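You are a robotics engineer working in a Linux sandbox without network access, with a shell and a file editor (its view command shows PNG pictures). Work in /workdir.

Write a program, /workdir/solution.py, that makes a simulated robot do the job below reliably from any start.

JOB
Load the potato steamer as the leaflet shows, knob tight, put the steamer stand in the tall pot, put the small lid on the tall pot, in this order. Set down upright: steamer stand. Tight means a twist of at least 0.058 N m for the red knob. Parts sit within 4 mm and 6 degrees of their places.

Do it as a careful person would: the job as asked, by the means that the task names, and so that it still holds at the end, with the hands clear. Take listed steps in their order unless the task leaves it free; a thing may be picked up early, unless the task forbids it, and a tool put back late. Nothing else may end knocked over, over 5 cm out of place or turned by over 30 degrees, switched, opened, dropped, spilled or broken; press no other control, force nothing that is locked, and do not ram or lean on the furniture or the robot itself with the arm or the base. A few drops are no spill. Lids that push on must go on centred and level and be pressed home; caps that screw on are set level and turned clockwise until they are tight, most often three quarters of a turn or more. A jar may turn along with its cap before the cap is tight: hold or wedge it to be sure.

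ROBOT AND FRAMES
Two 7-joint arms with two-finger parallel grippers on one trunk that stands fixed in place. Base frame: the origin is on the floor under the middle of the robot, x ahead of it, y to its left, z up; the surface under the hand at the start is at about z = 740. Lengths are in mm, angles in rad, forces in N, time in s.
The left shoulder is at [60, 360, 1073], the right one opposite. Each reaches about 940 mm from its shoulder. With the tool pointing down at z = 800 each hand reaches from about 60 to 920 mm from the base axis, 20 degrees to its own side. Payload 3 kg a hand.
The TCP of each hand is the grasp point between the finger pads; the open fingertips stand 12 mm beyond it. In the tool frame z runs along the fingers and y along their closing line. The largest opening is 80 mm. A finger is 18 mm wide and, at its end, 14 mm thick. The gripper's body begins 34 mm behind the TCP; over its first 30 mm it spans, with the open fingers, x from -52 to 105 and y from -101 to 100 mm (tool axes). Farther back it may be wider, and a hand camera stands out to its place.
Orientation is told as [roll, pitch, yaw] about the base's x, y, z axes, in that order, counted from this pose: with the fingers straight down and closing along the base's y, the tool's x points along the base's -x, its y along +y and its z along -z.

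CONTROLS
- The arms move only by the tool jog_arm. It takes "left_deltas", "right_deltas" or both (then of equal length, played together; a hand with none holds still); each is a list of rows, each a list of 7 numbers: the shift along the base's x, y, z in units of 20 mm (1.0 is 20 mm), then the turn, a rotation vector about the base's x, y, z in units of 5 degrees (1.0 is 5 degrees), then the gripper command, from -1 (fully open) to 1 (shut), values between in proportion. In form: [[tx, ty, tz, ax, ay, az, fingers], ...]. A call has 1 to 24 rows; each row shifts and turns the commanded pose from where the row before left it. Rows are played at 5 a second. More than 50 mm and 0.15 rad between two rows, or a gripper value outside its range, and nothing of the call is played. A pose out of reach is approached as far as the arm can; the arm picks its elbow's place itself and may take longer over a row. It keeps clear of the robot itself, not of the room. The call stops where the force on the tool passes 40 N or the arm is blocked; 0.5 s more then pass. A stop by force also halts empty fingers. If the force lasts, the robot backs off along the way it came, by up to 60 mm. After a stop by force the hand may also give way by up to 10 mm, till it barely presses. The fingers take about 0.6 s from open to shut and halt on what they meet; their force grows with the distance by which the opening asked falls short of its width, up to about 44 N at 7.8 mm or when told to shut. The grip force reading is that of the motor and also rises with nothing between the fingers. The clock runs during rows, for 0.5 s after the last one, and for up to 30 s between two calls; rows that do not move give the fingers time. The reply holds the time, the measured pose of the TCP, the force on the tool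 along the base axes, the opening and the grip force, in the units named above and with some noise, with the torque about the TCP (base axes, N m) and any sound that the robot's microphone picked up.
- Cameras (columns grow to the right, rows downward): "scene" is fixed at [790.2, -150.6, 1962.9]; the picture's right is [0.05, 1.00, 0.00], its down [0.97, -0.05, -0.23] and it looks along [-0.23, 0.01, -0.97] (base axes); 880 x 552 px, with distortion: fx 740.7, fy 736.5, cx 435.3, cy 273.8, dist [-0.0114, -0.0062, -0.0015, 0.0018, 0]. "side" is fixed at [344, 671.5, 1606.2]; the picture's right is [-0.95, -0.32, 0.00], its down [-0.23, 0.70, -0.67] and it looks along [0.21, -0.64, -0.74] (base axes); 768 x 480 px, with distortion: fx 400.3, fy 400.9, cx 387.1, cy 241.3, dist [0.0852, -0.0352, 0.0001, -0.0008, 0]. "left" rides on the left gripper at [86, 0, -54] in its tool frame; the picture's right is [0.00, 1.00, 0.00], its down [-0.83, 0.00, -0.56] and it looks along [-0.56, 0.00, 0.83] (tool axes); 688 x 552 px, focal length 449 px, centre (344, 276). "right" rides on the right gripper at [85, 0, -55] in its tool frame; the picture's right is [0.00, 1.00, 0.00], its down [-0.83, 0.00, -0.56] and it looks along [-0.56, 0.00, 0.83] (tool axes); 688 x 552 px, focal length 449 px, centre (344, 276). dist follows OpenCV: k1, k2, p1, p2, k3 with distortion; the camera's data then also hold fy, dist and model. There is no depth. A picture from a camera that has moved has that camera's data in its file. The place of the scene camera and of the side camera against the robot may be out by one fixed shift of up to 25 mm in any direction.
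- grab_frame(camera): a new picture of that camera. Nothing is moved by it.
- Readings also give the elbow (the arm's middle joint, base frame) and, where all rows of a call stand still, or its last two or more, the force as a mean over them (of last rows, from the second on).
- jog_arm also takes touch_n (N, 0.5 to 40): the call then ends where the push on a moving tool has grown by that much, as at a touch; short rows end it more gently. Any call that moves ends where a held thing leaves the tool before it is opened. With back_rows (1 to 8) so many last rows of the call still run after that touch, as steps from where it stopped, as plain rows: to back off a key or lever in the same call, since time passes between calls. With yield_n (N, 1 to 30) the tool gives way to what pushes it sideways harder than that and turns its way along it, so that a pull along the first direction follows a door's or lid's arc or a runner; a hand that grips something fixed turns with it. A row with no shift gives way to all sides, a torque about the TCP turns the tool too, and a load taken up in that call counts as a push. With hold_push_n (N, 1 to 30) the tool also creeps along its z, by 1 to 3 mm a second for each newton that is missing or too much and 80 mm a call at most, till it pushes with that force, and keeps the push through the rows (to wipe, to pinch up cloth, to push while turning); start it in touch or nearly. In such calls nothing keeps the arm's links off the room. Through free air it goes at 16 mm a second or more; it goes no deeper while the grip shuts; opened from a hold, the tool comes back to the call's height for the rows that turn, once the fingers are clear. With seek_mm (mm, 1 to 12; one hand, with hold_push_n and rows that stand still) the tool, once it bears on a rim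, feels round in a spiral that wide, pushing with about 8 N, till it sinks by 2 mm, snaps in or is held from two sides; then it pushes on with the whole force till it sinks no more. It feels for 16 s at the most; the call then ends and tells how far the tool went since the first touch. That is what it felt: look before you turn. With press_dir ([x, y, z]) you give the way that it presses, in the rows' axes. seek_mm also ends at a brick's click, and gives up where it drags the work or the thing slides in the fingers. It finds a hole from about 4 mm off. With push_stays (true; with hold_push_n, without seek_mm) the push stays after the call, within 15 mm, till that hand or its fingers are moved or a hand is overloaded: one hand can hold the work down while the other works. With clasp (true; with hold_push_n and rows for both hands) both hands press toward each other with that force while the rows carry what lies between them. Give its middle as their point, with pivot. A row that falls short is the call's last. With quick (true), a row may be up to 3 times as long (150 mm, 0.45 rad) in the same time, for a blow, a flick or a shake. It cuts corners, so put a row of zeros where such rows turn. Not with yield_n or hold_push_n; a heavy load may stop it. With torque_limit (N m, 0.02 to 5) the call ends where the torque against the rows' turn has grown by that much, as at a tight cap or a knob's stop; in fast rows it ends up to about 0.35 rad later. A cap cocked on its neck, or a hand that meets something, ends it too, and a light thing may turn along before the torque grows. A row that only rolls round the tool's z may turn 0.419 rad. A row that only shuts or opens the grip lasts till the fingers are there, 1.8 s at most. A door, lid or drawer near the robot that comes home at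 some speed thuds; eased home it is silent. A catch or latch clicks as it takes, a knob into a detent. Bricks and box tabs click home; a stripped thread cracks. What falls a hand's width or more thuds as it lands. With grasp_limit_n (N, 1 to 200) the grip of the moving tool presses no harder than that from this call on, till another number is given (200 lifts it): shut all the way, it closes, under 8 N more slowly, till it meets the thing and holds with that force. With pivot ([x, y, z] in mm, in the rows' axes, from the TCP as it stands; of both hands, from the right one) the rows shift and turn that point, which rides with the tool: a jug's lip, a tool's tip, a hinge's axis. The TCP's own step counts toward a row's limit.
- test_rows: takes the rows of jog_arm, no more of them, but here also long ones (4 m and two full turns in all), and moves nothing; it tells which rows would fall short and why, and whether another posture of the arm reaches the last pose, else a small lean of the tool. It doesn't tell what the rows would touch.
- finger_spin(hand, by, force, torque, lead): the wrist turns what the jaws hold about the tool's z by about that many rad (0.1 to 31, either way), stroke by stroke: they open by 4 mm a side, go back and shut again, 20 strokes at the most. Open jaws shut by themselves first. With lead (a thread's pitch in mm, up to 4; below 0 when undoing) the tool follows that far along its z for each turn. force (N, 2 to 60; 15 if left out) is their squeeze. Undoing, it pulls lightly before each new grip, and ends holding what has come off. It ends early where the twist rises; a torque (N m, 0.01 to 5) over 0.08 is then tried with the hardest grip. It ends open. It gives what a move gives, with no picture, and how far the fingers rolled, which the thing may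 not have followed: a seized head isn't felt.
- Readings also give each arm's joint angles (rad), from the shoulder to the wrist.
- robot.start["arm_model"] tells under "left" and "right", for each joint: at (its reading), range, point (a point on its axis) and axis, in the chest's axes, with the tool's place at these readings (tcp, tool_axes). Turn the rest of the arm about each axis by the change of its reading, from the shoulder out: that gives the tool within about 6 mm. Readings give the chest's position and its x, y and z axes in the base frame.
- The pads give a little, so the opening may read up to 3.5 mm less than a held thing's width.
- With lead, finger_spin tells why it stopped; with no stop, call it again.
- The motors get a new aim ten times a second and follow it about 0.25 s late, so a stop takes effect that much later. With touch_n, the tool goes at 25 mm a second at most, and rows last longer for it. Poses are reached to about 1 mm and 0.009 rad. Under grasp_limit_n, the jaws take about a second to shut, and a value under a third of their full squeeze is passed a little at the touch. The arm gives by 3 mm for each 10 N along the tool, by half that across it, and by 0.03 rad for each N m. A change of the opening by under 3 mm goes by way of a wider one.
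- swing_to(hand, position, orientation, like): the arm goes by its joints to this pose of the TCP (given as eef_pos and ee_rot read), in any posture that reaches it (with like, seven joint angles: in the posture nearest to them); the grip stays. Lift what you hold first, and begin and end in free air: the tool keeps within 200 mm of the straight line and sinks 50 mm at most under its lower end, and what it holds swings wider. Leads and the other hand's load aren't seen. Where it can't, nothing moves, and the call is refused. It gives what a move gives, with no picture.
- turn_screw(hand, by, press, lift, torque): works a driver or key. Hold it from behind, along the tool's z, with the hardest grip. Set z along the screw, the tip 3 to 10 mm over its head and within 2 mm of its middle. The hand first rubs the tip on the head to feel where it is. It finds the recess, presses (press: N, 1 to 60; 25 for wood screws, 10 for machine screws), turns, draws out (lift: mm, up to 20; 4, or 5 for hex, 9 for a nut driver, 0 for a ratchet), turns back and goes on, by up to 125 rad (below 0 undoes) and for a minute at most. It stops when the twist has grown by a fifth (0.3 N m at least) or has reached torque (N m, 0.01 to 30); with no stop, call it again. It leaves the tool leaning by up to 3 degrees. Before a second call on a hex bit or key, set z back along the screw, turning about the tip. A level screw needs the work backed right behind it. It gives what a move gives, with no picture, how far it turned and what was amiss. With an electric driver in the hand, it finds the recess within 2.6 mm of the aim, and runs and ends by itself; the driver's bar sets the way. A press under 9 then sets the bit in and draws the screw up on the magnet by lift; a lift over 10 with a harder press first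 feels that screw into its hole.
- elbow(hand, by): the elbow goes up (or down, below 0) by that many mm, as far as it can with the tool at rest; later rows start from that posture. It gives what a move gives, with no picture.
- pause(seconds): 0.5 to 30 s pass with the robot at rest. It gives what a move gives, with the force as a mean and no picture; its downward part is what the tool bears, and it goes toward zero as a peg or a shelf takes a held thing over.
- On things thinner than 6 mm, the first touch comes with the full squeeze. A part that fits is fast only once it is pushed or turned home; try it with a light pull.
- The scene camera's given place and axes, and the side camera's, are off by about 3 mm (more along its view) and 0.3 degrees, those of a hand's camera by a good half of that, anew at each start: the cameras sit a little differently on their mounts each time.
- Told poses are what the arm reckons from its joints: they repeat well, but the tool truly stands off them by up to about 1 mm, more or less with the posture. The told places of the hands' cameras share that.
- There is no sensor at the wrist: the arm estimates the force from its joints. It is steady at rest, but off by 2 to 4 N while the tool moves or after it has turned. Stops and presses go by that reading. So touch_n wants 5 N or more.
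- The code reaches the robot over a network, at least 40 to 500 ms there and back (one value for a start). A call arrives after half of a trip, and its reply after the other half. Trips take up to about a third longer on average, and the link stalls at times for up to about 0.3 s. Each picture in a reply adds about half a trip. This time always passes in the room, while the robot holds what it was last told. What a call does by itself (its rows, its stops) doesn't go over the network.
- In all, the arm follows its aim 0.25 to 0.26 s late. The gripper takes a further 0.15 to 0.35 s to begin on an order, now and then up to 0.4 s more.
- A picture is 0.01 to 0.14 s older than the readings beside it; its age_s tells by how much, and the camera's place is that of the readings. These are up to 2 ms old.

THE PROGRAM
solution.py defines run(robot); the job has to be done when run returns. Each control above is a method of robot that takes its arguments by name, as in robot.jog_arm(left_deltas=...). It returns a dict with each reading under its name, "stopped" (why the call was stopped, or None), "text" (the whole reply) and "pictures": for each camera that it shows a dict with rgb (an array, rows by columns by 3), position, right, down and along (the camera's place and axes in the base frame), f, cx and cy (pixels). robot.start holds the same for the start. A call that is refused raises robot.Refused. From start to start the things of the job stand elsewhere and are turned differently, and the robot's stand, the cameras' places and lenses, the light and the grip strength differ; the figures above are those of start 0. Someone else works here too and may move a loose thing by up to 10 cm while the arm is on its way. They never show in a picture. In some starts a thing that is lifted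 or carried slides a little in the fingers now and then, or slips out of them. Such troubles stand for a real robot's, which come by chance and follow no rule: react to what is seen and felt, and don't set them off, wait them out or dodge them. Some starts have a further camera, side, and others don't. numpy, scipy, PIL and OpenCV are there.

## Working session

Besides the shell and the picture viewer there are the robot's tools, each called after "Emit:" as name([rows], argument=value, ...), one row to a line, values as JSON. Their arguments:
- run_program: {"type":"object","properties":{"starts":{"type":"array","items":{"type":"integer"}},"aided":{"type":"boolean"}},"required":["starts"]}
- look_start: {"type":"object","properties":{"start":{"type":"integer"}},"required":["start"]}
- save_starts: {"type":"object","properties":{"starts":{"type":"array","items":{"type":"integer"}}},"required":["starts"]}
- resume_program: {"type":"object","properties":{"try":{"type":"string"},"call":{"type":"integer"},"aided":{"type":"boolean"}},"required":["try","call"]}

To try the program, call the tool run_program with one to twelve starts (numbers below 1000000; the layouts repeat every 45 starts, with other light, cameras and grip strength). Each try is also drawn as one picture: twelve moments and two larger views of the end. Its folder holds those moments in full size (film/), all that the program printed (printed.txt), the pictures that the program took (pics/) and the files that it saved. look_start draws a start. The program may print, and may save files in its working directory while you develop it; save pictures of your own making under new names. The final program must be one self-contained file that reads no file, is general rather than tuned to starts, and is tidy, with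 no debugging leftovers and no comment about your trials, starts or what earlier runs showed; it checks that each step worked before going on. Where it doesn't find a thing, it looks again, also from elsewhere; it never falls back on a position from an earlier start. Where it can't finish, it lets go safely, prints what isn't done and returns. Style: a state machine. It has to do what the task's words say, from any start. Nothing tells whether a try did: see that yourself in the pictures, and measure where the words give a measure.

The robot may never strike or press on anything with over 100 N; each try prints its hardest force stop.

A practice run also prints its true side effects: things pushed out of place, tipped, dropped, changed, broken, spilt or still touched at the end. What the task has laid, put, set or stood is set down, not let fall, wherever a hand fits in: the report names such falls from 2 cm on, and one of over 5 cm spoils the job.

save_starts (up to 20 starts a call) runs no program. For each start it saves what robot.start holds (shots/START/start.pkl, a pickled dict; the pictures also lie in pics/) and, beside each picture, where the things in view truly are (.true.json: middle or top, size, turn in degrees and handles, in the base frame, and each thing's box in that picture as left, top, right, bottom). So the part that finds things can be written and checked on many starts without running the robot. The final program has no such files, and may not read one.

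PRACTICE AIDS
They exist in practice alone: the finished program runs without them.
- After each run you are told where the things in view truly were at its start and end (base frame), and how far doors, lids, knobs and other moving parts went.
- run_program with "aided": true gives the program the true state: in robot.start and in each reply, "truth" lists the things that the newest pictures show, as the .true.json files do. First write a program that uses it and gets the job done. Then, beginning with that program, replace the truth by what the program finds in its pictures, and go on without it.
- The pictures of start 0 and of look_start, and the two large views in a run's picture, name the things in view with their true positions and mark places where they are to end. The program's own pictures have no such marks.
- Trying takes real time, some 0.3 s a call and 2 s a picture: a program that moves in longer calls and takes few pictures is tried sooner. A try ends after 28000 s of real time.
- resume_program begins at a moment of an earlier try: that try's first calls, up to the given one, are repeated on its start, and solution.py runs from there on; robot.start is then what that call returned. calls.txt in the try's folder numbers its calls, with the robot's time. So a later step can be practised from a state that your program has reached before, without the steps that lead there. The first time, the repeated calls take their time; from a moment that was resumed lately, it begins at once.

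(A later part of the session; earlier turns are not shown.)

```bash
cd /workdir && sed -n 1,400p dev/p4_job.py
```

```text
# --------------------------------------------------------------------- the job

PARK = {"left": np.array([370.0, 560, 1200, 0, 0, 30]), "right": np.array([390.0, -345, 1300, 0, 0, 0])}
# Lookouts: how far short of the leaflet, y of the left and of the right hand, tilt.
LOOKOUTS = [(290, 370, -100, 28), (290, 90, -350, 28), (150, 90, -350, 18), (150, 370, -110, 18),
            (260, 230, -230, 28), (130, 240, -220, 22), (330, 480, 0, 30), (200, 0, -360, 30)]
LEAST_LOOKOUTS, LOOKOUT_Z = 4, 1130.0
PLATE_CARRY_Z, LID_CARRY_Z, STAND_CARRY_Z = 1000.0, 1020.0, 1105.0
STAND_STRIDE = 5.0
HUB_GRIP, PLATE_OPENING, PLATE_TILTS = HUB_TOP - 4.0, 50.0, (45, 42)
ROD_ROOM = 97.0
FIRST_CUP_YAW = 180.0
POTATO_DEPTH, POTATO_OPENING, POTATO_FORCE = 7.5, 50.0, 25.0
POTATO_TILTS = (0, 15, -15, -22, 25, 35)
KNOB_DEPTH, KNOB_OPENING = 7.5, 46.0
KNOB_SEARCH = [(0, 0), (-1.8, 0), (1.8, 0), (-0.9, 1.6), (0.9, -1.6), (0.9, 1.6), (-0.9, -1.6),
               (-3.6, 0), (3.6, 0), (-2.7, 1.6), (2.7, -1.6), (2.7, 1.6), (-2.7, -1.6)]
STROKE_ROWS, STROKE_STEP = 12, 22.3
LIGHT_PRESS, FIRM_PRESS = 2.0, 4.0
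PLACE_TOLERANCE, CUP_TOLERANCE, TURN_TOLERANCE = 2.4, 2.8, 3.5
MOST_SETBACKS, MOST_STEPS = 5, 200


class State(Enum):
    """Each state is run by the method of Job that has its name."""
    SURVEY = "look over the table"
    CALIBRATE = "true up the cameras"
    INSPECT_STAND = "check what is on the stand"
    TAKE_PLATE = "take a plate"
    THREAD_PLATE = "put the plate on the rod"
    ALIGN_PLATE = "turn the top plate so that its cups are over those below"
    TAKE_POTATO = "take a potato"
    SEAT_POTATO = "put the potato in a cup"
    CENTRE_POTATO = "shift a potato to the middle of its cup"
    FREE_KNOB = "move the knob to where it can be gripped from above"
    TAKE_KNOB = "take the knob"
    SET_KNOB = "set the knob on the rod"
    TIGHTEN_KNOB = "tighten the knob"
    TAKE_STAND = "take the stand"
    LOWER_STAND = "put the stand in the pot"
    INSPECT_POT = "check the stand in the pot"
    TAKE_LID = "take the lid"
    SET_LID = "put the lid on the pot"
    INSPECT_LID = "check the lid on the pot"
    RECOVER = "put back what is held and rise"
    GIVE_UP = "set down what could not be put back"
    FINISH = "take the hands away"


def first_of(sightings, name):
    if not sightings:
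        raise Setback(f"the {name} is not where it was expected")
    return sightings[0]


@lru_cache(maxsize=128)
def all_in(view, find, z):
    """What a finder makes out anywhere in a picture, on one level."""
    return find(view, view.on_level(view.centre, z), 420)


def distinct(sightings, spacing):
    """The best sighting of each thing; first those that the most pictures agree on."""
    kept = []
    for thing in sorted(sightings, key=lambda thing: -thing.score):
        same = [other for other in kept if apart(thing.place, other.place) <= spacing]
        if not same:
            kept.append(replace(thing))
        elif apart(thing.place, same[0].place) < 12:
            same[0].score += thing.score
    return sorted(kept, key=lambda thing: -thing.score)


def drum(foot, radius, heights, axes=np.eye(3)):
    """Points that span a cylinder."""
    return np.vstack([foot + (radius * heading(np.arange(0, 360, 15)) + height * UP) @ axes.T for height in heights])


class Job:
    def __init__(self, robot):
        self.robot = robot
        self.scene = Scene()
        self.arms = Arms(robot, self.scene)
        self.hand = "left"
        self.plan = None
        self.held = None
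        self.failed_plans, self.free_places = [], []
        self.stray = self.lowest_plate = None
        self.wood = {}
        self.calibrated = False
        self.knob_turned = 0.0
        self.knob_set = self.knob_tight = self.stand_in_pot = self.lid_on = False
        self.setbacks, self.touch_ups = Counter(), Counter()

    def run(self):
        state = State.SURVEY
        for _ in range(MOST_STEPS):
            if state is State.FINISH or self.setbacks[self.progress()] > MOST_SETBACKS:
                break
            state = self.step(state)
        if state is not State.FINISH:
            self.step(State.RECOVER)
            self.step(State.GIVE_UP)
        self.step(State.FINISH)

    def step(self, state):
        try:
            return getattr(self, state.name.lower())()
        except (Setback, self.robot.Refused) as trouble:
            print(f"Could not {state.value}: {trouble}.")
            self.setbacks[self.progress()] += 1
            self.failed_plans += [self.plan] if self.plan else []
            return State.RECOVER

    def potatoes_left(self):
        return len(CUP_ANGLES) * (TIERS - self.scene.tiers) + len(self.scene.empty_cups)

    def progress(self):
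        return self.scene.tiers, self.potatoes_left(), self.knob_tight, self.stand_in_pot

    def may_touch_up(self):
        """A thing that is a little off its place is set right a few times at the most."""
        self.touch_ups[self.progress()] += 1
        return self.touch_ups[self.progress()] <= 3

    # ------------------------------------------------------------ shared moves

    def plan_transfer(self, source, target, tilts, hands=HANDS, **turning):
        starts = {hand: self.arms.pose(hand) for hand in hands}
        return plan_transfer(source, target, tilts, starts, self.failed_plans, **turning)

    def park(self, hand):
        if abs(self.arms.pose(hand) - PARK[hand]).max() > 20:
            self.arms.travel(hand, PARK[hand])

    def use(self, hand):
        """Work with this hand from now on, with the other one out of its way."""
        self.hand = hand
        self.park(HANDS[hand == "left"])

    def look_at(self, point, distance, yaw=None):
        yaw = self.arms.pose(self.hand)[5] if yaw is None else yaw
        self.arms.travel(self.hand, plan_look(self.hand, yaw, point, distance, self.scene.posts()))
        return self.arms.look(self.hand)

    def approach(self, plan, hover):
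        self.plan = plan
        self.use(plan.hand)
        self.arms.opening[self.hand] = plan.opening
        self.arms.travel(self.hand, raised(plan.take, hover))

    def take(self, thing, name, plan_for, find, hover, width, force=FULL_FORCE):
        """Go over a thing, look at it again from close by or, if it is hidden there, from above, and grip it."""
        def fitting_plan():
            plan = plan_for(thing)
            if plan.cost >= BARRED:
                raise Setback(f"the hand does not fit at the {name}")
            return plan

        plan = fitting_plan()
        for _ in range(3):
            self.approach(plan, hover)
            sightings = (find(self.arms.look(self.hand), thing.place, 20)
                         or find(self.look_at(plan.take[:3], 280), thing.place, 20))
            vars(thing).update(vars(first_of(sightings, name)))
            plan = fitting_plan()
            if plan.hand == self.plan.hand and np.allclose(plan.take[3:], self.plan.take[3:]):
                break
        self.approach(plan, hover)
        self.arms.move({self.hand: [raised(plan.take, 22)]}, 25)
        self.arms.feel(self.hand, plan.take, stride=5)
        if self.arms.pose(self.hand)[2] > plan.take[2] + 2.5:
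            raise Setback(f"the fingers met something beside the {name}")
        self.arms.grip(self.hand, width, force)
        pose = self.arms.pose(self.hand)
        self.held = thing.seen_from(pose[:3], tool_axes(pose))

    def lower(self, pose, slow_from, beyond, force=8.0):
        """Bring the held thing down to a pose, slowly at the end. Gives the height left over."""
        self.arms.move({self.hand: [raised(pose, slow_from + 15), raised(pose, slow_from)]})
        self.arms.feel(self.hand, raised(pose, -beyond), force)
        return self.arms.pose(self.hand)[2] - pose[2]

    def nudge(self, plan, width):
        """Grip a thing on the stand softly, and shift or turn it a little without lifting it."""
        if plan.cost < BARRED:
            self.approach(plan, 30)
            if self.lower(plan.take, 15, 0) < 3:
                self.arms.grip(self.hand, width, SOFT_FORCE)
                self.arms.move({self.hand: np.linspace(plan.take, plan.leave, 6)[1:]})
            self.let_go()
        return State.INSPECT_STAND

    def let_go(self, height=TRAVEL_Z):
        self.arms.let_go(self.hand, self.plan.opening, height)

    def on_ground(self, find, middle):
        """Wraps a finder of small things so that it also tells their height and the rims round them."""
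        def find_with_ground(view, near, reach):
            things = find(view, near, reach)
            for thing in things:
                ground, thing.rims = read_ground(view, thing.place, self.wood[self.hand])
                thing.place = view.on_level(view.pixel(thing.place), ground + middle)
            return things
        return find_with_ground

    def confirm_stand(self, view):
        """Make sure that the stand is where it was, and note how it stands now."""
        scene = self.scene
        seen = first_of(find_stand(view, scene.stand.place, 12, scene.tiers), "stand")
        twist = wrap(seen.yaw - scene.stand.yaw, 120)
        if scene.empty_cups and abs(twist) > 15:
            raise Setback("the stand has turned")
        scene.stand = replace(seen, axes=turn("z", scene.stand.yaw + twist))

    # ----------------------------------------------------------------- looking

    def survey(self):
        scene, views = self.scene, []
        for count, (short, left_y, right_y, tilt) in enumerate(LOOKOUTS, 1):
            self.arms.opening = dict.fromkeys(HANDS, WIDE_OPEN)
            goals = {hand: pose_at((np.clip(scene.back - short, 400, 670), y, LOOKOUT_Z), tilt, 0)
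                     for hand, y in zip(HANDS, (left_y, right_y))}
            self.arms.move({hand: plan_way(hand, self.arms.pose(hand), goal, TRAVEL_Z, scene.posts())
                            for hand, goal in goals.items()})
            for hand in HANDS:
                self.arms.straighten(hand)
                view = self.arms.look(hand)
                if hand not in self.wood:
                    self.wood[hand] = wood_warmth(view)
                    self.arms.camera_error[hand] = calibrate_on_pads([view])
                    view.correct(self.arms.camera_error[hand])
                views.append(view)
            if count >= LEAST_LOOKOUTS or not self.calibrated:
                missing = self.take_stock(views)
            if count >= LEAST_LOOKOUTS and not missing:
                break
        if {"stand", "pot", "lid"} & set(missing):
            raise Setback("not found: " + ", ".join(missing))
        if not self.calibrated:
            return State.CALIBRATE
        if self.stand_in_pot:
            return State.TAKE_LID
        return State.INSPECT_POT if scene.stand.place[2] > TABLE_Z + 4 else State.INSPECT_STAND

    def take_stock(self, views):
        """Note where the things are in these pictures. Gives the names of those that are missing."""
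        scene = self.scene

        def everywhere(find, z, spacing):
            return distinct([thing for view in views for thing in all_in(view, find, z)], spacing)

        def best(things):
            return things[0] if things else None

        lid_on_pot = self.stand_in_pot and best(everywhere(find_lid, TABLE_Z + POT_TOP - LID_SINK, 100))
        if not lid_on_pot:
            scene.pot = best(everywhere(find_pot, TABLE_Z, 100))
        stand_found = self.stand_in_pot or self.recognise_stand(views, everywhere)
        scene.lid = lid_on_pot or best([lid for lid in everywhere(find_lid, TABLE_Z, 40) if not self.behind_stand(lid)])
        scene.plates, scene.potatoes, scene.knob = [], [], None
        if stand_found and scene.tiers < TIERS:
            scene.plates = [plate for plate in everywhere(find_plates, TABLE_Z + TRAY_FLOOR, 100)
                            if all(apart(plate.place, thing.place) > 70 for thing in (scene.stand, scene.lid) if thing)]
        scene.widen()
        if stand_found and self.potatoes_left():
            scene.potatoes = [potato for potato in everywhere(find_potatoes, TABLE_Z + 2 + POTATO_MIDDLE, 24)
                              if potato.place[0] < scene.back + 60 and not self.behind_stand(potato)]
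        if stand_found and not self.knob_set:
            scene.knob = best(everywhere(find_knobs, TABLE_Z + 2 + KNOB_MIDDLE, 24))
        scene.widen()
        found = {"stand": stand_found, "pot": scene.pot, "lid": scene.lid, "knob": scene.knob or self.knob_set,
                 "plates": len(scene.plates) >= TIERS - scene.tiers, "potatoes": len(scene.potatoes) >= self.potatoes_left()}
        return [name for name, there in found.items() if not there]

    def recognise_stand(self, views, everywhere):
        """Find the stand near its last place or in the pot, with a plate more or less than thought."""
        scene = self.scene
        options = []
        if scene.stand and self.calibrated:
            places = [at_height(scene.stand.place, TABLE_Z)]
            if self.knob_tight and scene.pot:
                places = [place for place in places if apart(place, scene.pot.place) > POT_RADIUS]
                places.append(at_height(scene.pot.place, TABLE_Z + POT_FLOOR))
            counts = [tiers for tiers in range(1, TIERS + 1) if abs(tiers - scene.tiers) <= (not self.knob_set)]
            options = [(stand, tiers) for view, place, tiers in product(views, places, counts)
                       for stand in find_stand(view, place, 130, tiers, 0.5)]
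        if not options and scene.tiers <= 1:
            options = [(stand, 0) for stand in everywhere(find_bare_stand, TABLE_Z, 100)]
        if options:
            scene.stand, tiers = max(options, key=lambda option: option[0].score)
            if tiers != scene.tiers:
                scene.empty_cups = list(CUP_ANGLES) if tiers > scene.tiers else []
                scene.tiers = tiers
        return bool(options)

    def behind_stand(self, thing):
        """Whether the line of sight to a sighting passes through the plates on the stand."""
        stand, sight = self.scene.stand, thing.eye - thing.place
        heights = [stand.place[2] + tier_foot(tier + 1) + CUP_SEAT for tier in range(self.scene.tiers)]
        return any(apart(thing.place + sight * (z - thing.place[2]) / sight[2], stand.place) < PLATE_RADIUS for z in heights)

    def calibrate(self):
        """Looks at the stand from opposite sides tell how each camera is turned on its mount."""
        looks = []
        for hand, yaw in (("right", 0), ("left", -135), ("left", 45)):
            self.use(hand)
            view = self.look_at(self.scene.stand.place, 340, yaw)
            self.confirm_stand(view)
            looks.append((HANDS.index(hand), view, view.pixel(self.scene.stand.place)))
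        errors = np.array([self.arms.camera_error[hand] for hand in HANDS])

        def misfit(x):
            errors[:, 3:5] = x[2:].reshape(2, 2)
            misses = []
            for index, view, pixel in looks:
                view.correct(errors[index])
                misses.append(view.on_level(pixel, TABLE_Z)[:2] - x[:2])
            return np.r_[np.ravel(misses), x[2:] / 10]

        fit = least_squares(misfit, np.r_[self.scene.stand.place[:2], np.zeros(4)])
        if abs(misfit(fit.x)).max() > 1.5:
            raise Setback("the stand moved between the looks")
        self.arms.camera_error = dict(zip(HANDS, errors))
        self.scene.stand.place = at_height(fit.x, TABLE_Z)
        self.calibrated = True
        return State.TAKE_PLATE

    def inspect_stand(self):
        """Look down on the stand, and choose the next step of the leaflet from what is there."""
        scene = self.scene
        self.use(self.hand)
        top = scene.stand.place + max(tier_foot(scene.tiers) + PLATE_DISC, 0) * UP
        view = self.look_at(top, TRAVEL_Z + 95 - top[2])
        scene.stand = first_of(find_stand(view, scene.stand.place, 30, scene.tiers, 0.55), "stand")
        cups = dict(zip(CUP_ANGLES, read_cups(view, scene.stand, scene.tiers) if scene.tiers else []))
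        expected, scene.empty_cups = scene.empty_cups, [angle for angle, (_, potato) in cups.items() if not potato]
        if len(scene.empty_cups) > len(expected):
            raise Setback("a potato is not in its cup")
        if not scene.empty_cups and not self.knob_set and TURN_TOLERANCE < abs(self.plate_twist()) < 25 and self.may_touch_up():
            return State.ALIGN_PLATE
        for angle, (seat, potato) in cups.items():
            if potato and apart(potato.place, seat) > CUP_TOLERANCE and self.may_touch_up():
                self.stray = angle, potato
                return State.CENTRE_POTATO
        if self.better_knob_place():
            return State.FREE_KNOB
        if scene.empty_cups:
            return State.TAKE_POTATO
        if scene.tiers < TIERS:
            return State.TAKE_PLATE
        if not self.knob_set:
            return State.TAKE_KNOB
        return State.TAKE_STAND if self.knob_tight else State.TIGHTEN_KNOB

    # ------------------------------------------------------------------ plates

    def hub_spot(self, tier):
        stand = self.scene.stand
        return Spot(stand.place + (tier_foot(tier) + HUB_GRIP) * UP, 0, PLATE_OPENING, self.scene.posts(stand))

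    def plate_twist(self):
        """How far the top plate has to turn to stand like the lowest one."""
        stand, lowest = self.scene.stand, self.lowest_plate
        return wrap(lowest.yaw - stand.yaw, 120) if lowest and apart(lowest.place, stand.place) < 8 else 0.0

    def plan_plate(self, plate):
        """The hand leans far over, so that the rod can pass it; the cups end over those below."""
        scene = self.scene
        source = Spot(plate.place + HUB_GRIP * plate.axes[:, 2], 0, PLATE_OPENING, scene.posts(plate))
        twist = wrap((scene.stand.yaw if scene.tiers else FIRST_CUP_YAW) - plate.yaw, 120)
        return self.plan_transfer(source, self.hub_spot(scene.tiers + 1), PLATE_TILTS, twist=twist, period=120)

    def take_plate(self):
        scene = self.scene
        scene.plates.sort(key=lambda plate: self.plan_plate(plate).cost + apart(plate.place, scene.stand.place) / 100)
        plate = first_of(scene.plates, "plate")
        self.take(plate, "plate", self.plan_plate, lambda *where: find_plates(*where, least=0.4), 140, HUB_WIDTH)
        self.held.place[1] -= (self.held.place + HUB_GRIP * self.held.axes[:, 2])[1]
        scene.plates = [other for other in scene.plates if other is not plate]
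        if plate.slant < 2:
            self.free_places += list(plate.place + 25 * heading(np.arange(0, 360, 90)))
        return State.THREAD_PLATE

    def measure_held_plate(self, view):
        """Note how the plate lies in the fingers, which it may have slid or swung in."""
        fits = []
        for swing, slide in product((0, -5, 5), (0, -4)):
            guess = Thing(turn("y", swing) @ (self.held.place + slide * self.held.axes[:, 2]), 0, turn("y", swing) @ self.held.axes)
            fits.append(fit_rings(view, PLATE_RINGS + HUB_RINGS, guess.carried_by(view.tcp, view.tool), 10, 10, (14, 7, 4, 2)))
        plate = max(fits, key=lambda fit: fit.score)
        if plate.score < 0.2:
            raise Setback("the plate does not show in the fingers as it should")
        self.held = plate.seen_from(view.tcp, view.tool)
        view.hide(drum(plate.place, PLATE_RADIUS + 1, [PLATE_DISC], plate.axes))

    def thread_plate(self):
        scene, arms, hand = self.scene, self.arms, self.hand
        for _ in range(3):
            lookout = pose_at(at_height(scene.stand.place, 1130), 12, self.plan.leave[5], CAMERA_PLACE)
```

```bash
cd /workdir && sed -n 400,750p dev/p4_job.py
```

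```text
            lookout = pose_at(at_height(scene.stand.place, 1130), 12, self.plan.leave[5], CAMERA_PLACE)
            arms.travel(hand, within_reach(hand, lookout), PLATE_CARRY_Z)
            view = arms.look(hand)
            self.measure_held_plate(view)
            self.confirm_stand(view)
            yaw = self.held.carried_by(UP, tool_axes(self.plan.leave)).yaw
            if scene.tiers:
                yaw += wrap(scene.stand.yaw + self.plate_twist() - yaw, 120)
            foot = tier_foot(scene.tiers + 1)
            seated = self.held.pose_to_be(scene.stand.place + foot * UP, yaw, self.plan.leave[5])
            short = max(scene.stand.place[2] + ROD_TOP - ROD_ROOM - seated[2], -2)
            arms.move({hand: [raised(seated, ROD_TOP - foot + 50), raised(seated, ROD_TOP - foot + 12)]})
            arms.move({hand: [raised(seated, ROD_TOP - foot + 5)]})
            arms.feel(hand, raised(seated, short), stride=5)
            if arms.pose(hand)[2] < seated[2] + max(short, 0) + 3:
                self.let_go()
                if scene.tiers == 1:
                    self.lowest_plate = replace(scene.stand)
                scene.tiers += 1
                scene.empty_cups = list(CUP_ANGLES)
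                return State.INSPECT_STAND
            arms.move({hand: [at_z(arms.pose(hand), TRAVEL_Z)]}, 10)
        raise Setback("the plate does not go down the rod")

    def align_plate(self):
        seats = [self.cup_spot(angle).point for angle in CUP_ANGLES]
        hub = replace(self.hub_spot(self.scene.tiers), opening=HUB_WIDTH + 8, rims=[(x, y, 13, z + 12, 0) for x, y, z in seats])
        return self.nudge(self.plan_transfer(hub, hub, PLATE_TILTS, twist=self.plate_twist(), period=1000), HUB_WIDTH)

    # ---------------------------------------------------------------- potatoes

    def cup_spot(self, angle):
        """The potato is let go a little over its seat, so that the fingertips stay off the plate."""
        scene = self.scene
        foot = scene.stand.place + tier_foot(scene.tiers) * UP
        seat = foot + (CUP_SEAT + 0.5) * UP + CUP_CIRCLE * heading(scene.stand.yaw + angle)
        return Spot(seat, POTATO_DEPTH, POTATO_OPENING, scene.posts(), floor=foot[2] + PLATE_DISC + 1)

    def potato_spot(self, potato, tiers=None):
        return Spot(potato.place, POTATO_DEPTH, POTATO_OPENING, self.scene.posts(potato, tiers=tiers), potato.rims)

    def plan_potato(self, potato):
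        plans = [self.plan_transfer(self.potato_spot(potato), self.cup_spot(angle), POTATO_TILTS)
                 for angle in self.scene.empty_cups]
        return min(plans, key=lambda plan: plan.cost)

    def take_potato(self):
        """Those that a tall stack would make hard to reach go first."""
        def ease_later(potato):
            spot = self.potato_spot(potato, TIERS)
            return -min(spot.costs(hand, tilt, YAWS).min() for hand, tilt in product(HANDS, POTATO_TILTS))

        scene = self.scene
        potatoes = sorted(scene.potatoes[:self.potatoes_left()], key=ease_later)
        easiest = first_of(potatoes[::-1], "potato")
        potato = next((potato for potato in potatoes if self.plan_potato(potato).cost < 8), easiest)
        self.take(potato, "potato", self.plan_potato, self.on_ground(find_potatoes, POTATO_MIDDLE), 70,
                  2 * POTATO_RADIUS, POTATO_FORCE)
        scene.potatoes = [other for other in scene.potatoes if other is not potato]
        return State.SEAT_POTATO

    def seat_potato(self):
        scene, leave = self.scene, self.plan.leave
        angle = min(scene.empty_cups, key=lambda angle: apart(self.cup_spot(angle).point, leave))
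        lookout = pose_at(at_height(leave, max(TRAVEL_Z, leave[2] + 120)), max(leave[4], 0), leave[5])
        self.arms.travel(self.hand, within_reach(self.hand, lookout))
        view = self.arms.look(self.hand)
        view.hide(drum(view.tcp, 19, (-10, 20), view.tool))
        self.confirm_stand(view)
        pose = self.cup_spot(angle).pose(*leave[4:])
        self.arms.move({self.hand: [at_z(pose, TRAVEL_Z - 10), raised(pose, 30)]})
        if self.lower(pose, 12, 0) > 5:
            raise Setback("the potato met something over its cup")
        self.let_go()
        scene.empty_cups.remove(angle)
        return State.INSPECT_STAND

    def centre_potato(self):
        angle, potato = self.stray
        cup = self.cup_spot(angle)
        source = replace(cup, point=at_height(potato.place, cup.point[2]))
        return self.nudge(self.plan_transfer(source, cup, POTATO_TILTS, period=1000), 2 * POTATO_RADIUS)

    # -------------------------------------------------------------------- knob

    def knob_spot(self, knob, tiers=None):
        return Spot(knob.place, KNOB_DEPTH, KNOB_OPENING, self.scene.posts(knob, tiers=tiers), knob.rims)

    def rod_spot(self, stand_place, height):
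        """The knob's place on the rod, that high over where it is tight."""
        middle = stand_place + (tier_foot(TIERS + 1) + height + KNOB_MIDDLE) * UP
        return Spot(middle, KNOB_DEPTH, KNOB_OPENING, self.scene.posts(self.scene.stand, self.scene.pot))

    def plan_knob(self, knob):
        return self.plan_transfer(self.knob_spot(knob, TIERS), self.rod_spot(self.scene.stand.place, KNOB_TRAVEL), (0,))

    def better_knob_place(self):
        """Where a plate has made room for a knob that is hard to grip from above, if anywhere."""
        cost = self.plan_knob(self.scene.knob).cost if self.scene.knob and self.free_places else 0
        if cost < 4:
            return None
        aside = min((Thing(place + KNOB_MIDDLE * UP) for place in self.free_places), key=lambda knob: self.plan_knob(knob).cost)
        return aside if self.plan_knob(aside).cost < cost - 2 else None

    def free_knob(self):
        aside = self.better_knob_place()

        def plan_for(knob):
            return self.plan_transfer(self.knob_spot(knob), self.knob_spot(aside), (0, 12, -12, -22, 22, 32))

        self.take(self.scene.knob, "knob", plan_for, self.on_ground(find_knobs, KNOB_MIDDLE), 70, KNOB_WIDTH)
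        self.arms.travel(self.hand, raised(self.plan.leave, 60))
        self.lower(self.plan.leave, 15, 5)
        self.let_go()
        self.scene.knob = aside
        return State.INSPECT_STAND

    def take_knob(self):
        if not self.scene.knob:
            raise Setback("the knob is not to be seen")
        self.take(self.scene.knob, "knob", self.plan_knob, self.on_ground(find_knobs, KNOB_MIDDLE), 70, KNOB_WIDTH)
        self.scene.knob = None
        return State.SET_KNOB

    def stroke_yaw(self):
        """The yaw from which the wrist has a whole clockwise stroke before it."""
        return bearing(self.hand, self.scene.stand.place) + SIDE[self.hand] * SPIN_MIDDLE + STROKE_ROWS * STROKE_STEP / 2

    def knob_height(self, view):
        """Height of the middle of the knob that is between the upright fingers."""
        sightings = [knob for depth in (6, 12, 0) for knob in find_knobs(view, view.tcp - depth * UP, 25)]
        sight = first_of(sightings, "knob").place - view.eye
        outline = view.eye[2] + sight[2] * apart(view.tcp, view.eye) / np.linalg.norm(sight[:2])
        return outline + KNOB_MIDDLE - KNOB_OUTLINE_MIDDLE

    def set_knob(self):
        """Set the knob down, and hop round a little while it lands on the rod's top."""
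        scene, arms, hand = self.scene, self.arms, self.hand
        yaw = self.stroke_yaw()
        arms.travel(hand, raised(self.rod_spot(scene.stand.place, KNOB_TRAVEL).pose(0, yaw), 70))
        view = arms.look(hand)
        in_hand = np.array([self.held.place[0], 0, view.tcp[2] - self.knob_height(view)])
        view.hide(drum(view.tcp, 17, (-8, in_hand[2] + KNOB_MIDDLE), view.tool))
        self.confirm_stand(view)
        for aside in KNOB_SEARCH:
            pose = pose_at(self.rod_spot(scene.stand.place, KNOB_TRAVEL).point, 0, yaw, in_hand + (*aside, 0))
            arms.move({hand: [raised(pose, 18)]})
            arms.move({hand: [raised(pose, 12)]})
            if not arms.feel(hand, raised(pose, -7), 6, 2):
                break
            if abs(arms.pose(hand)[2] - pose[2]) < 3.5:
                self.press(FIRM_PRESS)
                self.knob_set, self.knob_turned = True, 0.0
                return State.TIGHTEN_KNOB
            arms.move({hand: [raised(arms.pose(hand), 6)]}, 2)
        raise Setback("the knob does not go onto the rod")

    def press(self, depth):
        """Grip hard and hold the stand down on the table, so that it neither rocks nor rises."""
        self.arms.play({self.hand: [self.arms.row(self.hand, -depth / 3 * UP)] * 3}, grasp_limit_n=FULL_FORCE)

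    def turn_knob(self, rows, step):
        """Turn clockwise, and follow the thread down."""
        self.knob_turned += rows * step
        self.arms.play({self.hand: [self.arms.row(self.hand, -THREAD_PITCH * step / 360 * UP, -step * UP)] * rows})

    def turning_spot(self, stand_place):
        return self.rod_spot(stand_place, max(KNOB_TRAVEL - THREAD_PITCH * self.knob_turned / 360, 0) - 2)

    def plan_turning(self, stand):
        return self.plan_transfer(self.turning_spot(stand.place), self.turning_spot(stand.place), (0,))

    def grip_knob_anew(self, press):
        """Open, wind the wrist back, and grip the knob softly about the rod's axis."""
        scene, arms, hand = self.scene, self.arms, self.hand
        arms.let_go(hand, KNOB_OPENING)
        self.confirm_stand(arms.look(hand))
        here = arms.pose(hand)
        axis = scene.stand.place if apart(here, scene.stand.place) > 1.2 else at_height(here, TABLE_Z)
        change = self.turning_spot(axis).pose(0, self.stroke_yaw()) - here
        arms.play({hand: [arms.row(hand, change[:3] / 13, change[5] / 13 * UP)] * 13})
        arms.grip(hand, KNOB_WIDTH, SOFT_FORCE)
        self.press(press)

    def snug_knob(self):
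        """Turn slowly until the stand has to follow the knob, and let go. Gives the twist that this took."""
        scene, arms, hand = self.scene, self.arms, self.hand
        self.confirm_stand(arms.look(hand))
        yaw, twists = scene.stand.yaw, []
        for _ in range(STROKE_ROWS):
            self.turn_knob(12, STROKE_STEP / 12)
            twist = arms.twist(hand)
            view = arms.look(hand)
            self.confirm_stand(view)
            if yaw - scene.stand.yaw > STROKE_STEP / 5:
                twists.append(twist)
            yaw = scene.stand.yaw
            if len(twists) == 2:
                if self.knob_height(view) > self.rod_spot(scene.stand.place, 3).point[2]:
                    raise Setback("the knob jams before it is down")
                self.press(LIGHT_PRESS)
                arms.let_go(hand, KNOB_OPENING)
                return np.mean(twists) - arms.twist(hand)
        return 0.0

    def tighten_knob(self):
        """Run the knob down fast, and turn the rest of the way too slowly to shake the potatoes."""
        if not self.arms.held_width[self.hand]:
            self.take(self.scene.stand, "stand", self.plan_turning, find_full_stand, 80, KNOB_WIDTH, SOFT_FORCE)
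        while self.knob_turned + STROKE_ROWS * STROKE_STEP < 360 * KNOB_TRAVEL / THREAD_PITCH:
            self.grip_knob_anew(FIRM_PRESS)
            self.turn_knob(STROKE_ROWS, STROKE_STEP)
        for press in np.linspace(LIGHT_PRESS, FIRM_PRESS, 5):
            self.grip_knob_anew(press)
            twist = self.snug_knob()
            if twist > 1.5 * TIGHT_TORQUE:
                print(f"The knob is tight, with a twist of about {twist:.2f} N m.")
                self.knob_tight = True
                self.let_go()
                return State.INSPECT_STAND
        raise Setback("the knob does not get tight")

    # ----------------------------------------------------------- stand and lid

    def pot_spot(self):
        return self.rod_spot(at_height(self.scene.pot.place, TABLE_Z + POT_FLOOR), -3)

    def plan_stand(self, stand):
        return self.plan_transfer(self.rod_spot(stand.place, -3), self.pot_spot(), (0, 8, -8, 16, -16, -22), ["right"])

    def take_stand(self):
        scene = self.scene
        self.use("right")
        view = self.look_at(scene.pot.place + POT_TOP * UP, 270, 0)
        scene.pot = first_of(find_pot(view, scene.pot.place, 20), "pot")
        self.take(scene.stand, "stand", self.plan_stand, find_full_stand, 80, KNOB_WIDTH, SOFT_FORCE)
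        self.arms.grip("right", KNOB_WIDTH)
        self.arms.move({"right": [raised(self.plan.take, 8)]}, 2)
        return State.LOWER_STAND

    def lower_stand(self):
        scene, arms = self.scene, self.arms
        if apart(scene.stand.place, scene.pot.place) > POT_RADIUS:
            arms.travel("right", at_z(self.plan.leave, STAND_CARRY_Z), STAND_CARRY_Z, STAND_STRIDE)
            self.watch_pot()
            pose = self.pot_spot().pose(*self.plan.leave[4:])
            arms.move({"right": [at_z(pose, STAND_CARRY_Z - 10)]})
        else:
            pose = self.plan.leave
            arms.move({"right": [raised(pose, 8)]}, 2)
        arms.feel("right", raised(pose, -3), 10, 5)
        if arms.pose("right")[2] > pose[2] + 15:
            raise Setback("the stand met something on its way into the pot")
        self.let_go()
        scene.stand.place = at_height(scene.pot.place, TABLE_Z + POT_FLOOR)
        return State.INSPECT_POT

    def watch_pot(self):
        """The load hides the pot from the hand that bears it, so the other hand looks."""
        scene, arms = self.scene, self.arms
        rim = scene.pot.place + POT_TOP * UP
        arms.travel("left", within_reach("left", pose_at(rim, -12, -75, CAMERA_PLACE + 600 * CAMERA_AXES[2])))
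        view = arms.look("left")
        self.park("left")
        view.hide(drum(arms.pose("right")[:3], PLATE_RADIUS, (-135, 0)))
        first_of(find_pot(view, scene.pot.place, 8), "pot")

    def inspect_pot(self):
        scene = self.scene
        self.use("right")
        view = self.look_at(scene.pot.place + POT_TOP * UP, 270, 0)
        scene.pot = first_of(find_pot(view, scene.pot.place, 20), "pot")
        scene.stand = first_of(find_full_stand(view, at_height(scene.pot.place, TABLE_Z + POT_FLOOR), 22), "stand")
        if (apart(scene.stand.place, scene.pot.place) > PLACE_TOLERANCE or scene.stand.slant > 5) and self.may_touch_up():
            return State.TAKE_STAND
        self.stand_in_pot = True
        return State.TAKE_LID

    def lid_spot(self, foot):
        return Spot(foot + LID_KNOB_MIDDLE * UP, 3, 62, self.scene.posts(self.scene.lid))

    def lid_seat(self):
        return at_height(self.scene.pot.place, TABLE_Z + POT_TOP - LID_SINK)

    def plan_lid(self, lid):
        source = self.lid_spot(lid.place + LID_KNOB_MIDDLE * (lid.axes[:, 2] - UP))
        return self.plan_transfer(source, self.lid_spot(self.lid_seat()), (0, 10, -10, 20, -20), ["right"])

    def take_lid(self):
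        self.take(self.scene.lid, "lid", self.plan_lid, find_lid, 130, LID_KNOB_WIDTH)
        return State.SET_LID

    def set_lid(self):
        scene, arms = self.scene, self.arms
        arms.travel("right", raised(self.plan.leave, 100), LID_CARRY_Z, 30)
        view = arms.look("right")
        view.hide(drum(view.tcp, 22, (-8, 28), view.tool))
        scene.pot = first_of(find_pot(view, scene.pot.place, 12), "pot")
        if self.lower(self.lid_spot(self.lid_seat()).pose(*self.plan.leave[4:]), 20, 5) > 15:
            raise Setback("the lid met something over the pot")
        self.let_go(LID_CARRY_Z)
        scene.lid.place = self.lid_seat()
        return State.INSPECT_LID

    def inspect_lid(self):
        scene = self.scene
        view = self.look_at(scene.pot.place + POT_TOP * UP, 270, 0)
        scene.lid = first_of(find_lid(view, self.lid_seat(), 30), "lid")
        if (np.linalg.norm(scene.lid.place - self.lid_seat()) > PLACE_TOLERANCE or scene.lid.slant > 3) and self.may_touch_up():
            return State.TAKE_LID
        self.lid_on = True
        return State.FINISH

    # ------------------------------------------------------------------ ending

    def recover(self):
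        arms, hand = self.arms, self.hand
        self.use(hand)
        if arms.held_width[hand] and self.knob_tight == self.knob_set:
            height = max(PLATE_CARRY_Z, STAND_CARRY_Z * self.knob_tight)
            arms.travel(hand, raised(self.plan.take, 60), height, 25)
            self.lower(self.plan.take, 40, 3)
        here = arms.pose(hand)
        arms.let_go(hand, max(arms.opening[hand], min(arms.gap(hand) + 18, WIDE_OPEN)), max(TRAVEL_Z, min(here[2] + 60, LID_CARRY_Z)))
        self.park(hand)
        return State.SURVEY

    def give_up(self):
        if self.arms.held_width[self.hand]:
            self.arms.feel(self.hand, at_z(self.arms.pose(self.hand), TABLE_Z), stride=5)
            self.let_go()

    def finish(self):
        undone = {f"{TIERS - self.scene.tiers} plate(s) not on the stand": self.scene.tiers < TIERS,
                  f"{self.potatoes_left()} potato(es) not loaded": self.potatoes_left(),
                  "knob not tight": not self.knob_tight, "stand not in the pot": not self.stand_in_pot,
                  "lid not on the pot": not self.lid_on}
        left = [text for text, so in undone.items() if so]
        print("Not done: " + ", ".join(left) + "." if left else "The steamer is loaded and in the pot, and the lid is on.")
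        for hand in HANDS:
            self.park(hand)


def run(robot):
    Job(robot).run()
```

```bash
cd /workdir && cat dev/p9_debug.py dev/x4.py dev/tw.py mk.sh ctx.sh lg.sh resume.py ed.py; ls runs/028_start994; tail -5 runs/028_start994/printed.txt; tail -3 runs/028_start994/calls.txt
```

```text
# ---- development logger (not part of the final program)
import pickle, time, traceback, sys
np.set_printoptions(precision=1, suppress=True, linewidth=200)
LOG = open("log.txt", "w")
G = dict(n=0, state="", truth=[], job=None)
def log(*a):
    t = G["job"].arms.readings["t"] if G["job"] else 0
    print(f"{t:6.1f}", *a, file=LOG); LOG.flush()
_step = Job.step
def step(self, state):
    G["job"] = self; G["state"] = state.name
    log("==", state.name, self.progress())
    r = _step(self, state)
    if r is State.RECOVER: log("SETBACK")
    return r
Job.step = step
_sb = Setback.__init__
def sb(self, *a): log("!!", *a); _sb(self, *a)
Setback.__init__ = sb
def look(self, hand):
    self.rest()
    r = self.robot.grab_frame(camera=hand); p = dict(r["pictures"][hand]); G["truth"] = r.get("truth") or []
    j = G["job"]
    q = dict(p, truth=G["truth"], cam=hand, error=self.camera_error[hand], read={k: v for k, v in self.readings.items() if k not in ("pictures", "truth", "arm_model")},
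             tiers=j.scene.tiers, stand=j.scene.stand and (j.scene.stand.place, j.scene.stand.yaw), held=j.held and (j.held.place, j.held.axes), wood=j.wood.get(hand))
    del q["rgb"]; q["jpg"] = cv2.imencode(".png", np.asarray(p["rgb"]))[1]
    pickle.dump(q, open(f"p{G['n']:03d}_{G['state']}.pkl", "wb")); log("look", G["n"], hand); G["n"] += 1
    st = [t for t in G["truth"] if "stand" in t["name"]]
    if st and G["state"].startswith(("INSPECT", "TIGHT")):
        c = np.array(st[0]["centre"])
        log("  truth", [(t["name"].split()[-1], *t["centre"], t["yaw"], t["tilt"]) for t in G["truth"] if apart(t["centre"], c) < 75])
    return View(p, self.pose(hand)[:3], self.gap(hand), self.camera_error[hand])
Arms.look = look
_play = Arms.play
def play(self, rows, **o):
    try: return _play(self, rows, **o)
    finally:
        R = self.readings
        for h in rows: log("  ", sys._getframe(1).f_code.co_name, h[0], len(rows[h]), self.pose(h), "F", R[h + "_wrist_force"], R[h + "_wrist_torque"][2], "gap", R[h + "_finger_gap"], R[h + "_grasp_force"], np.degrees(R[h + "_joint angles"]).round().astype(int), (R.get("stopped") or "")[:150], [(k, R[k]) for k in R if "sound" in k or "reach" in k or "hear" in k] or "")
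        for k in [k for k in R if "sound" in k or "reach" in k or "hear" in k]: del R[k]
Arms.play = play
def wrapfind(fn, key):
    f = globals()[fn]
    def g(view, near, reach, *a, **k):
        out = f(view, near, reach, *a, **k)
        if reach < 200:
            T = [t for t in G["truth"] if key in t["name"]]
            log("  ", fn, np.array(near), [(o.place, round(float(o.score), 2), round(o.yaw, 1), round(o.slant, 1), "err", o.place[:2] - min(T, key=lambda t: apart(t["centre"], o.place))["centre"][:2] if T else "") for o in out])
        return out
    globals()[fn] = g
for fn, key in [("find_plates", "plate"), ("find_bare_stand", "stand"), ("find_pot", "tall"), ("find_lid", "lid"), ("find_knobs", "knob"), ("find_potatoes", "scrub")]: wrapfind(fn, key)
_rc = read_cups
def read_cups(view, stand, tiers):
    out = _rc(view, stand, tiers); log("   cups", [(s[:2], p and (p.place - s)[:2], p and round(float(p.score), 2)) for s, p in out]); return out
_mh = Job.measure_held_plate
def mh(self, view):
    a = self.held; _mh(self, view); b = self.held
    log("   held", a.place, "->", b.place, Rotation.from_matrix(b.axes @ a.axes.T).as_rotvec(degrees=True), round(b.score, 2))
Job.measure_held_plate = mh
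_tk = Job.take
def tk(self, *a, **k):
    _tk(self, *a, **k); log("   plan", self.plan)
Job.take = tk
_ts = Job.take_stock
def ts(self, *a):
    t = time.process_time(); m = _ts(self, *a); s = self.scene
    log("   stock", m, round(time.process_time() - t, 1), s.back, s.tiers, [(p.place[:2].round(), round(float(p.score), 2)) for p in [s.stand, s.pot, s.lid, s.knob] + s.plates + s.potatoes if p], self.arms.camera_error); return m
Job.take_stock = ts
_kh = Job.knob_height
def kh(self, view):
    z = _kh(self, view); log("   knob z", round(z, 1), "tcp", view.tcp); return z
Job.knob_height = kh

def enc(x):
    if isinstance(x, (Thing, Plan, Scene)): return ("@", type(x).__name__, {k: enc(v) for k, v in vars(x).items()})
    if type(x) in (list, tuple): return type(x)(enc(v) for v in x)
    return x
def dec(x):
    if type(x) is tuple and len(x) == 3 and isinstance(x[0], str) and x[0] == "@":
        o = object.__new__(globals()[x[1]]); vars(o).update({k: dec(v) for k, v in x[2].items()}); return o
    if type(x) in (list, tuple): return type(x)(dec(v) for v in x)
    return x
class Counting:
    def __init__(self, r): self._r = r
    def __getattr__(self, k):
        a = getattr(self._r, k)
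        if k in ("start", "Refused"): return a
        def f(*p, **q): G["calls"] += 1; return a(*p, **q)
        return f
G["calls"] = 0; STATES = []; RESUME = None
_st2 = Job.step
def st2(self, state):
    global RESUME
    if RESUME:
        S = RESUME; RESUME = None; state = State[S["state"]]; G["calls"] = S["calls"]; G["n"] = S["n"]
        vars(self).update({k: dec(v) for k, v in S["job"].items()}); vars(self.arms).update(S["arms"]); self.arms.scene = self.scene
    STATES.append(pickle.dumps(dict(state=state.name, calls=G["calls"], n=G["n"], t=self.arms.readings["t"], job={k: enc(v) for k, v in vars(self).items() if k not in ("robot", "arms")},
                       arms={k: v for k, v in vars(self.arms).items() if k not in ("robot", "scene", "readings")})))
    pickle.dump(STATES, open("states.pkl", "wb"))
    try: return _st2(self, state)
    except Exception: log("!! CRASH", traceback.format_exc()); raise
Job.step = st2
def run(robot): Job(Counting(robot)).run()
# emulated slips
_pl4 = Arms.play
SL = {}
def pl4(self, rows, **o):
    j = G["job"]
    if not SL:
        rng = np.random.default_rng(int(self.readings["left_eef_pos"][0] * 10))
        SL.update(THREAD_PLATE=[rng.integers(3), rng.integers(3, 9)], SEAT_POTATO=[rng.integers(9), rng.integers(3, 9)],
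                  LOWER_STAND=[0, rng.integers(2, 8)], SET_LID=[0, rng.integers(3, 11)])
    s = SL.get(G["state"])
    if s and G.get("seen") != len(STATES) and j.hand in rows:
        G["seen"] = len(STATES); s[0] -= 1
        if s[0] == -1:
            r = [list(x) for x in rows[j.hand]][:s[1] + 7]
            r += [self.row(j.hand) for _ in range(s[1] + 7 - len(r))]
            for x in r[s[1]:s[1] + 3]: x[6] = 1 - (self.gap(j.hand) + 10) / 40
            rows = {j.hand: r}; print("EMULATED slip", G["state"], s[1])
    return _pl4(self, rows, **o)
Arms.play = pl4
import sys,time;sys.path.insert(0,'/workdir')
from lib import *
exec(''.join(open(f'/workdir/dev/{f}.py').read() for f in('p1_head','p2_vision','p3_plan','p4_job')))
np.set_printoptions(precision=2,suppress=True,linewidth=170)
def vw(f,n=None):
    if n is not None: f=glob.glob(f'/workdir/runs/{f}/p{n:03d}_*.pkl')[0]
    p=pickle.load(open(f,'rb'));p['rgb']=cv2.imdecode(p['jpg'],1);p['file']=f
    v=View(p,np.array(p['read'][p['cam']+'_eef_pos']),p['read'][p['cam']+'_finger_gap'],p['error'])
    v.p=p;return v
def files(pat,state=''): return sorted(glob.glob(f'/workdir/runs/{pat}/p[0-9]*_{state}*.pkl'))
def show(L,nc=3,sc=.75,name='a'):
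    ims=[]
    for r,n in L:
        v=vw(r,n);im=v.p['rgb'].copy();cv2.putText(im,v.p['file'].split('runs/')[1][:-4],(5,22),0,.7,(255,0,255),2);ims.append(im)
    save(name,cv2.resize(grid(ims,nc),None,fx=sc,fy=sc,interpolation=cv2.INTER_AREA))
cd /workdir; cat dev/p1_head.py dev/p2_vision.py dev/p3_plan.py dev/p4_job.py "$@" > solution.py; python3 -m py_compile solution.py && wc -l solution.py
# ctx.sh run nbefore maxcount : log lines before each setback
grep -v "truth\| look \|SETBACK\|stock" /workdir/runs/$1/log.txt | grep -B${2:-3} -m${3:-2} '!!' | sed -e 's/array(//g; s/np.float64//g; s/  */ /g; s/stopped in row.*was asked.*/TOUCH/; s/ F \[[^]]*\] [-0-9.]* gap/ g/' | cut -c1-${4:-250}
# lg.sh run from to : log between robot times
awk -v a=$2 -v b=$3 '$1>=a && $1<=b' /workdir/runs/$1/log.txt | sed -e 's/array(//g; s/np.float64//g; s/  */ /g; s/stopped in row.*was asked.*/TOUCH/' | cut -c1-${4:-210}
# resume.py run STATE [k] [extra files] : build solution.py that resumes at the k-th entry of STATE
import sys,pickle,base64,os
S=[b for b in pickle.load(open(f'/workdir/runs/{sys.argv[1]}/states.pkl','rb')) if pickle.loads(b)['state']==sys.argv[2]][int(sys.argv[3])]
open('/workdir/dev/p9_resume.py','w').write(f"import base64\nRESUME=pickle.loads(base64.b64decode({base64.b64encode(S)!r}))\n")
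os.system('sh /workdir/mk.sh dev/p9_debug.py dev/p9_resume.py '+' '.join(sys.argv[4:]));s=pickle.loads(S);print('call',s['calls'],'t',s['t'])
import sys
def sub(f,*pairs):
    p='/workdir/dev/'+f;s=open(p).read()
    for a,b in zip(pairs[::2],pairs[1::2]):
        if s.count(a)!=1: print('!!!! count',s.count(a),repr(a[:70]));continue
        s=s.replace(a,b)
    open(p,'w').write(s)
def between(f,a,b,new):
    p='/workdir/dev/'+f;s=open(p).read();i=s.index(a);j=s.index(b,i+1)
    open(p,'w').write(s[:i]+new+s[j:])
calls.txt
film
film.png
log.txt
p000_SURVEY.pkl
p001_SURVEY.pkl
p002_SURVEY.pkl
p003_SURVEY.pkl
p004_SURVEY.pkl
p005_SURVEY.pkl
p006_SURVEY.pkl
p007_SURVEY.pkl
p008_CALIBRATE.pkl
p009_CALIBRATE.pkl
p010_CALIBRATE.pkl
p011_TAKE_PLATE.pkl
p012_THREAD_PLATE.pkl
p013_INSPECT_STAND.pkl
p014_TAKE_POTATO.pkl
p015_SEAT_POTATO.pkl
p016_INSPECT_STAND.pkl
p017_TAKE_POTATO.pkl
p018_TAKE_POTATO.pkl
p019_SEAT_POTATO.pkl
p020_INSPECT_STAND.pkl
p021_TAKE_POTATO.pkl
p022_TAKE_POTATO.pkl
p023_SEAT_POTATO.pkl
p024_INSPECT_STAND.pkl
p025_TAKE_PLATE.pkl
p026_SURVEY.pkl
p027_SURVEY.pkl
p028_SURVEY.pkl
p029_SURVEY.pkl
p030_SURVEY.pkl
p031_SURVEY.pkl
p032_SURVEY.pkl
p033_SURVEY.pkl
p034_INSPECT_STAND.pkl
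p035_TAKE_PLATE.pkl
p036_THREAD_PLATE.pkl
p037_INSPECT_STAND.pkl
p038_TAKE_POTATO.pkl
p039_TAKE_POTATO.pkl
p040_SURVEY.pkl
p041_SURVEY.pkl
p042_SURVEY.pkl
p043_SURVEY.pkl
p044_SURVEY.pkl
p045_SURVEY.pkl
p046_SURVEY.pkl
p047_SURVEY.pkl
p048_INSPECT_STAND.pkl
p049_TAKE_POTATO.pkl
p050_SEAT_POTATO.pkl
p051_INSPECT_STAND.pkl
p052_TAKE_POTATO.pkl
p053_TAKE_POTATO.pkl
p054_SEAT_POTATO.pkl
p055_INSPECT_STAND.pkl
p056_TAKE_POTATO.pkl
p057_TAKE_POTATO.pkl
p058_SEAT_POTATO.pkl
p059_INSPECT_STAND.pkl
p060_TAKE_PLATE.pkl
p061_THREAD_PLATE.pkl
p062_INSPECT_STAND.pkl
p063_TAKE_POTATO.pkl
p064_SEAT_POTATO.pkl
p065_INSPECT_STAND.pkl
p066_TAKE_POTATO.pkl
p067_TAKE_POTATO.pkl
p068_SEAT_POTATO.pkl
p069_INSPECT_STAND.pkl
p070_INSPECT_STAND.pkl
p071_TAKE_POTATO.pkl
p072_TAKE_POTATO.pkl
p073_SEAT_POTATO.pkl
p074_INSPECT_STAND.pkl
p075_INSPECT_STAND.pkl
p076_INSPECT_STAND.pkl
p077_TAKE_KNOB.pkl
p078_SET_KNOB.pkl
p079_TIGHTEN_KNOB.pkl
p080_TIGHTEN_KNOB.pkl
p081_TIGHTEN_KNOB.pkl
p082_TIGHTEN_KNOB.pkl
p083_TIGHTEN_KNOB.pkl
p084_TIGHTEN_KNOB.pkl
p085_TIGHTEN_KNOB.pkl
p086_TIGHTEN_KNOB.pkl
p087_TIGHTEN_KNOB.pkl
p088_TIGHTEN_KNOB.pkl
p089_TIGHTEN_KNOB.pkl
p090_TIGHTEN_KNOB.pkl
p091_TIGHTEN_KNOB.pkl
p092_TIGHTEN_KNOB.pkl
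p093_TIGHTEN_KNOB.pkl
p094_TIGHTEN_KNOB.pkl
p095_INSPECT_STAND.pkl
p096_INSPECT_STAND.pkl
p097_INSPECT_STAND.pkl
p098_TAKE_STAND.pkl
p099_TAKE_STAND.pkl
p100_SURVEY.pkl
p101_SURVEY.pkl
p102_SURVEY.pkl
p103_SURVEY.pkl
p104_SURVEY.pkl
p105_SURVEY.pkl
p106_SURVEY.pkl
p107_SURVEY.pkl
p108_INSPECT_STAND.pkl
p109_TAKE_STAND.pkl
p110_TAKE_STAND.pkl
p111_LOWER_STAND.pkl
p112_INSPECT_POT.pkl
p113_TAKE_LID.pkl
p114_SURVEY.pkl
p115_SURVEY.pkl
p116_SURVEY.pkl
p117_SURVEY.pkl
p118_SURVEY.pkl
p119_SURVEY.pkl
p120_SURVEY.pkl
p121_SURVEY.pkl
pics
printed.txt
solution.py
states.pkl
The knob is tight, with a twist of about 0.18 N m.
EMULATED slip LOWER_STAND 7
Could not put the stand in the pot: the thing slipped out of the fingers.
EMULATED slip SET_LID 9
Could not put the lid on the pot: the thing slipped out of the fingers.
614 1092.4 s grab_frame
615 1093.6 s pause
616 1093.8 s grab_frame
```

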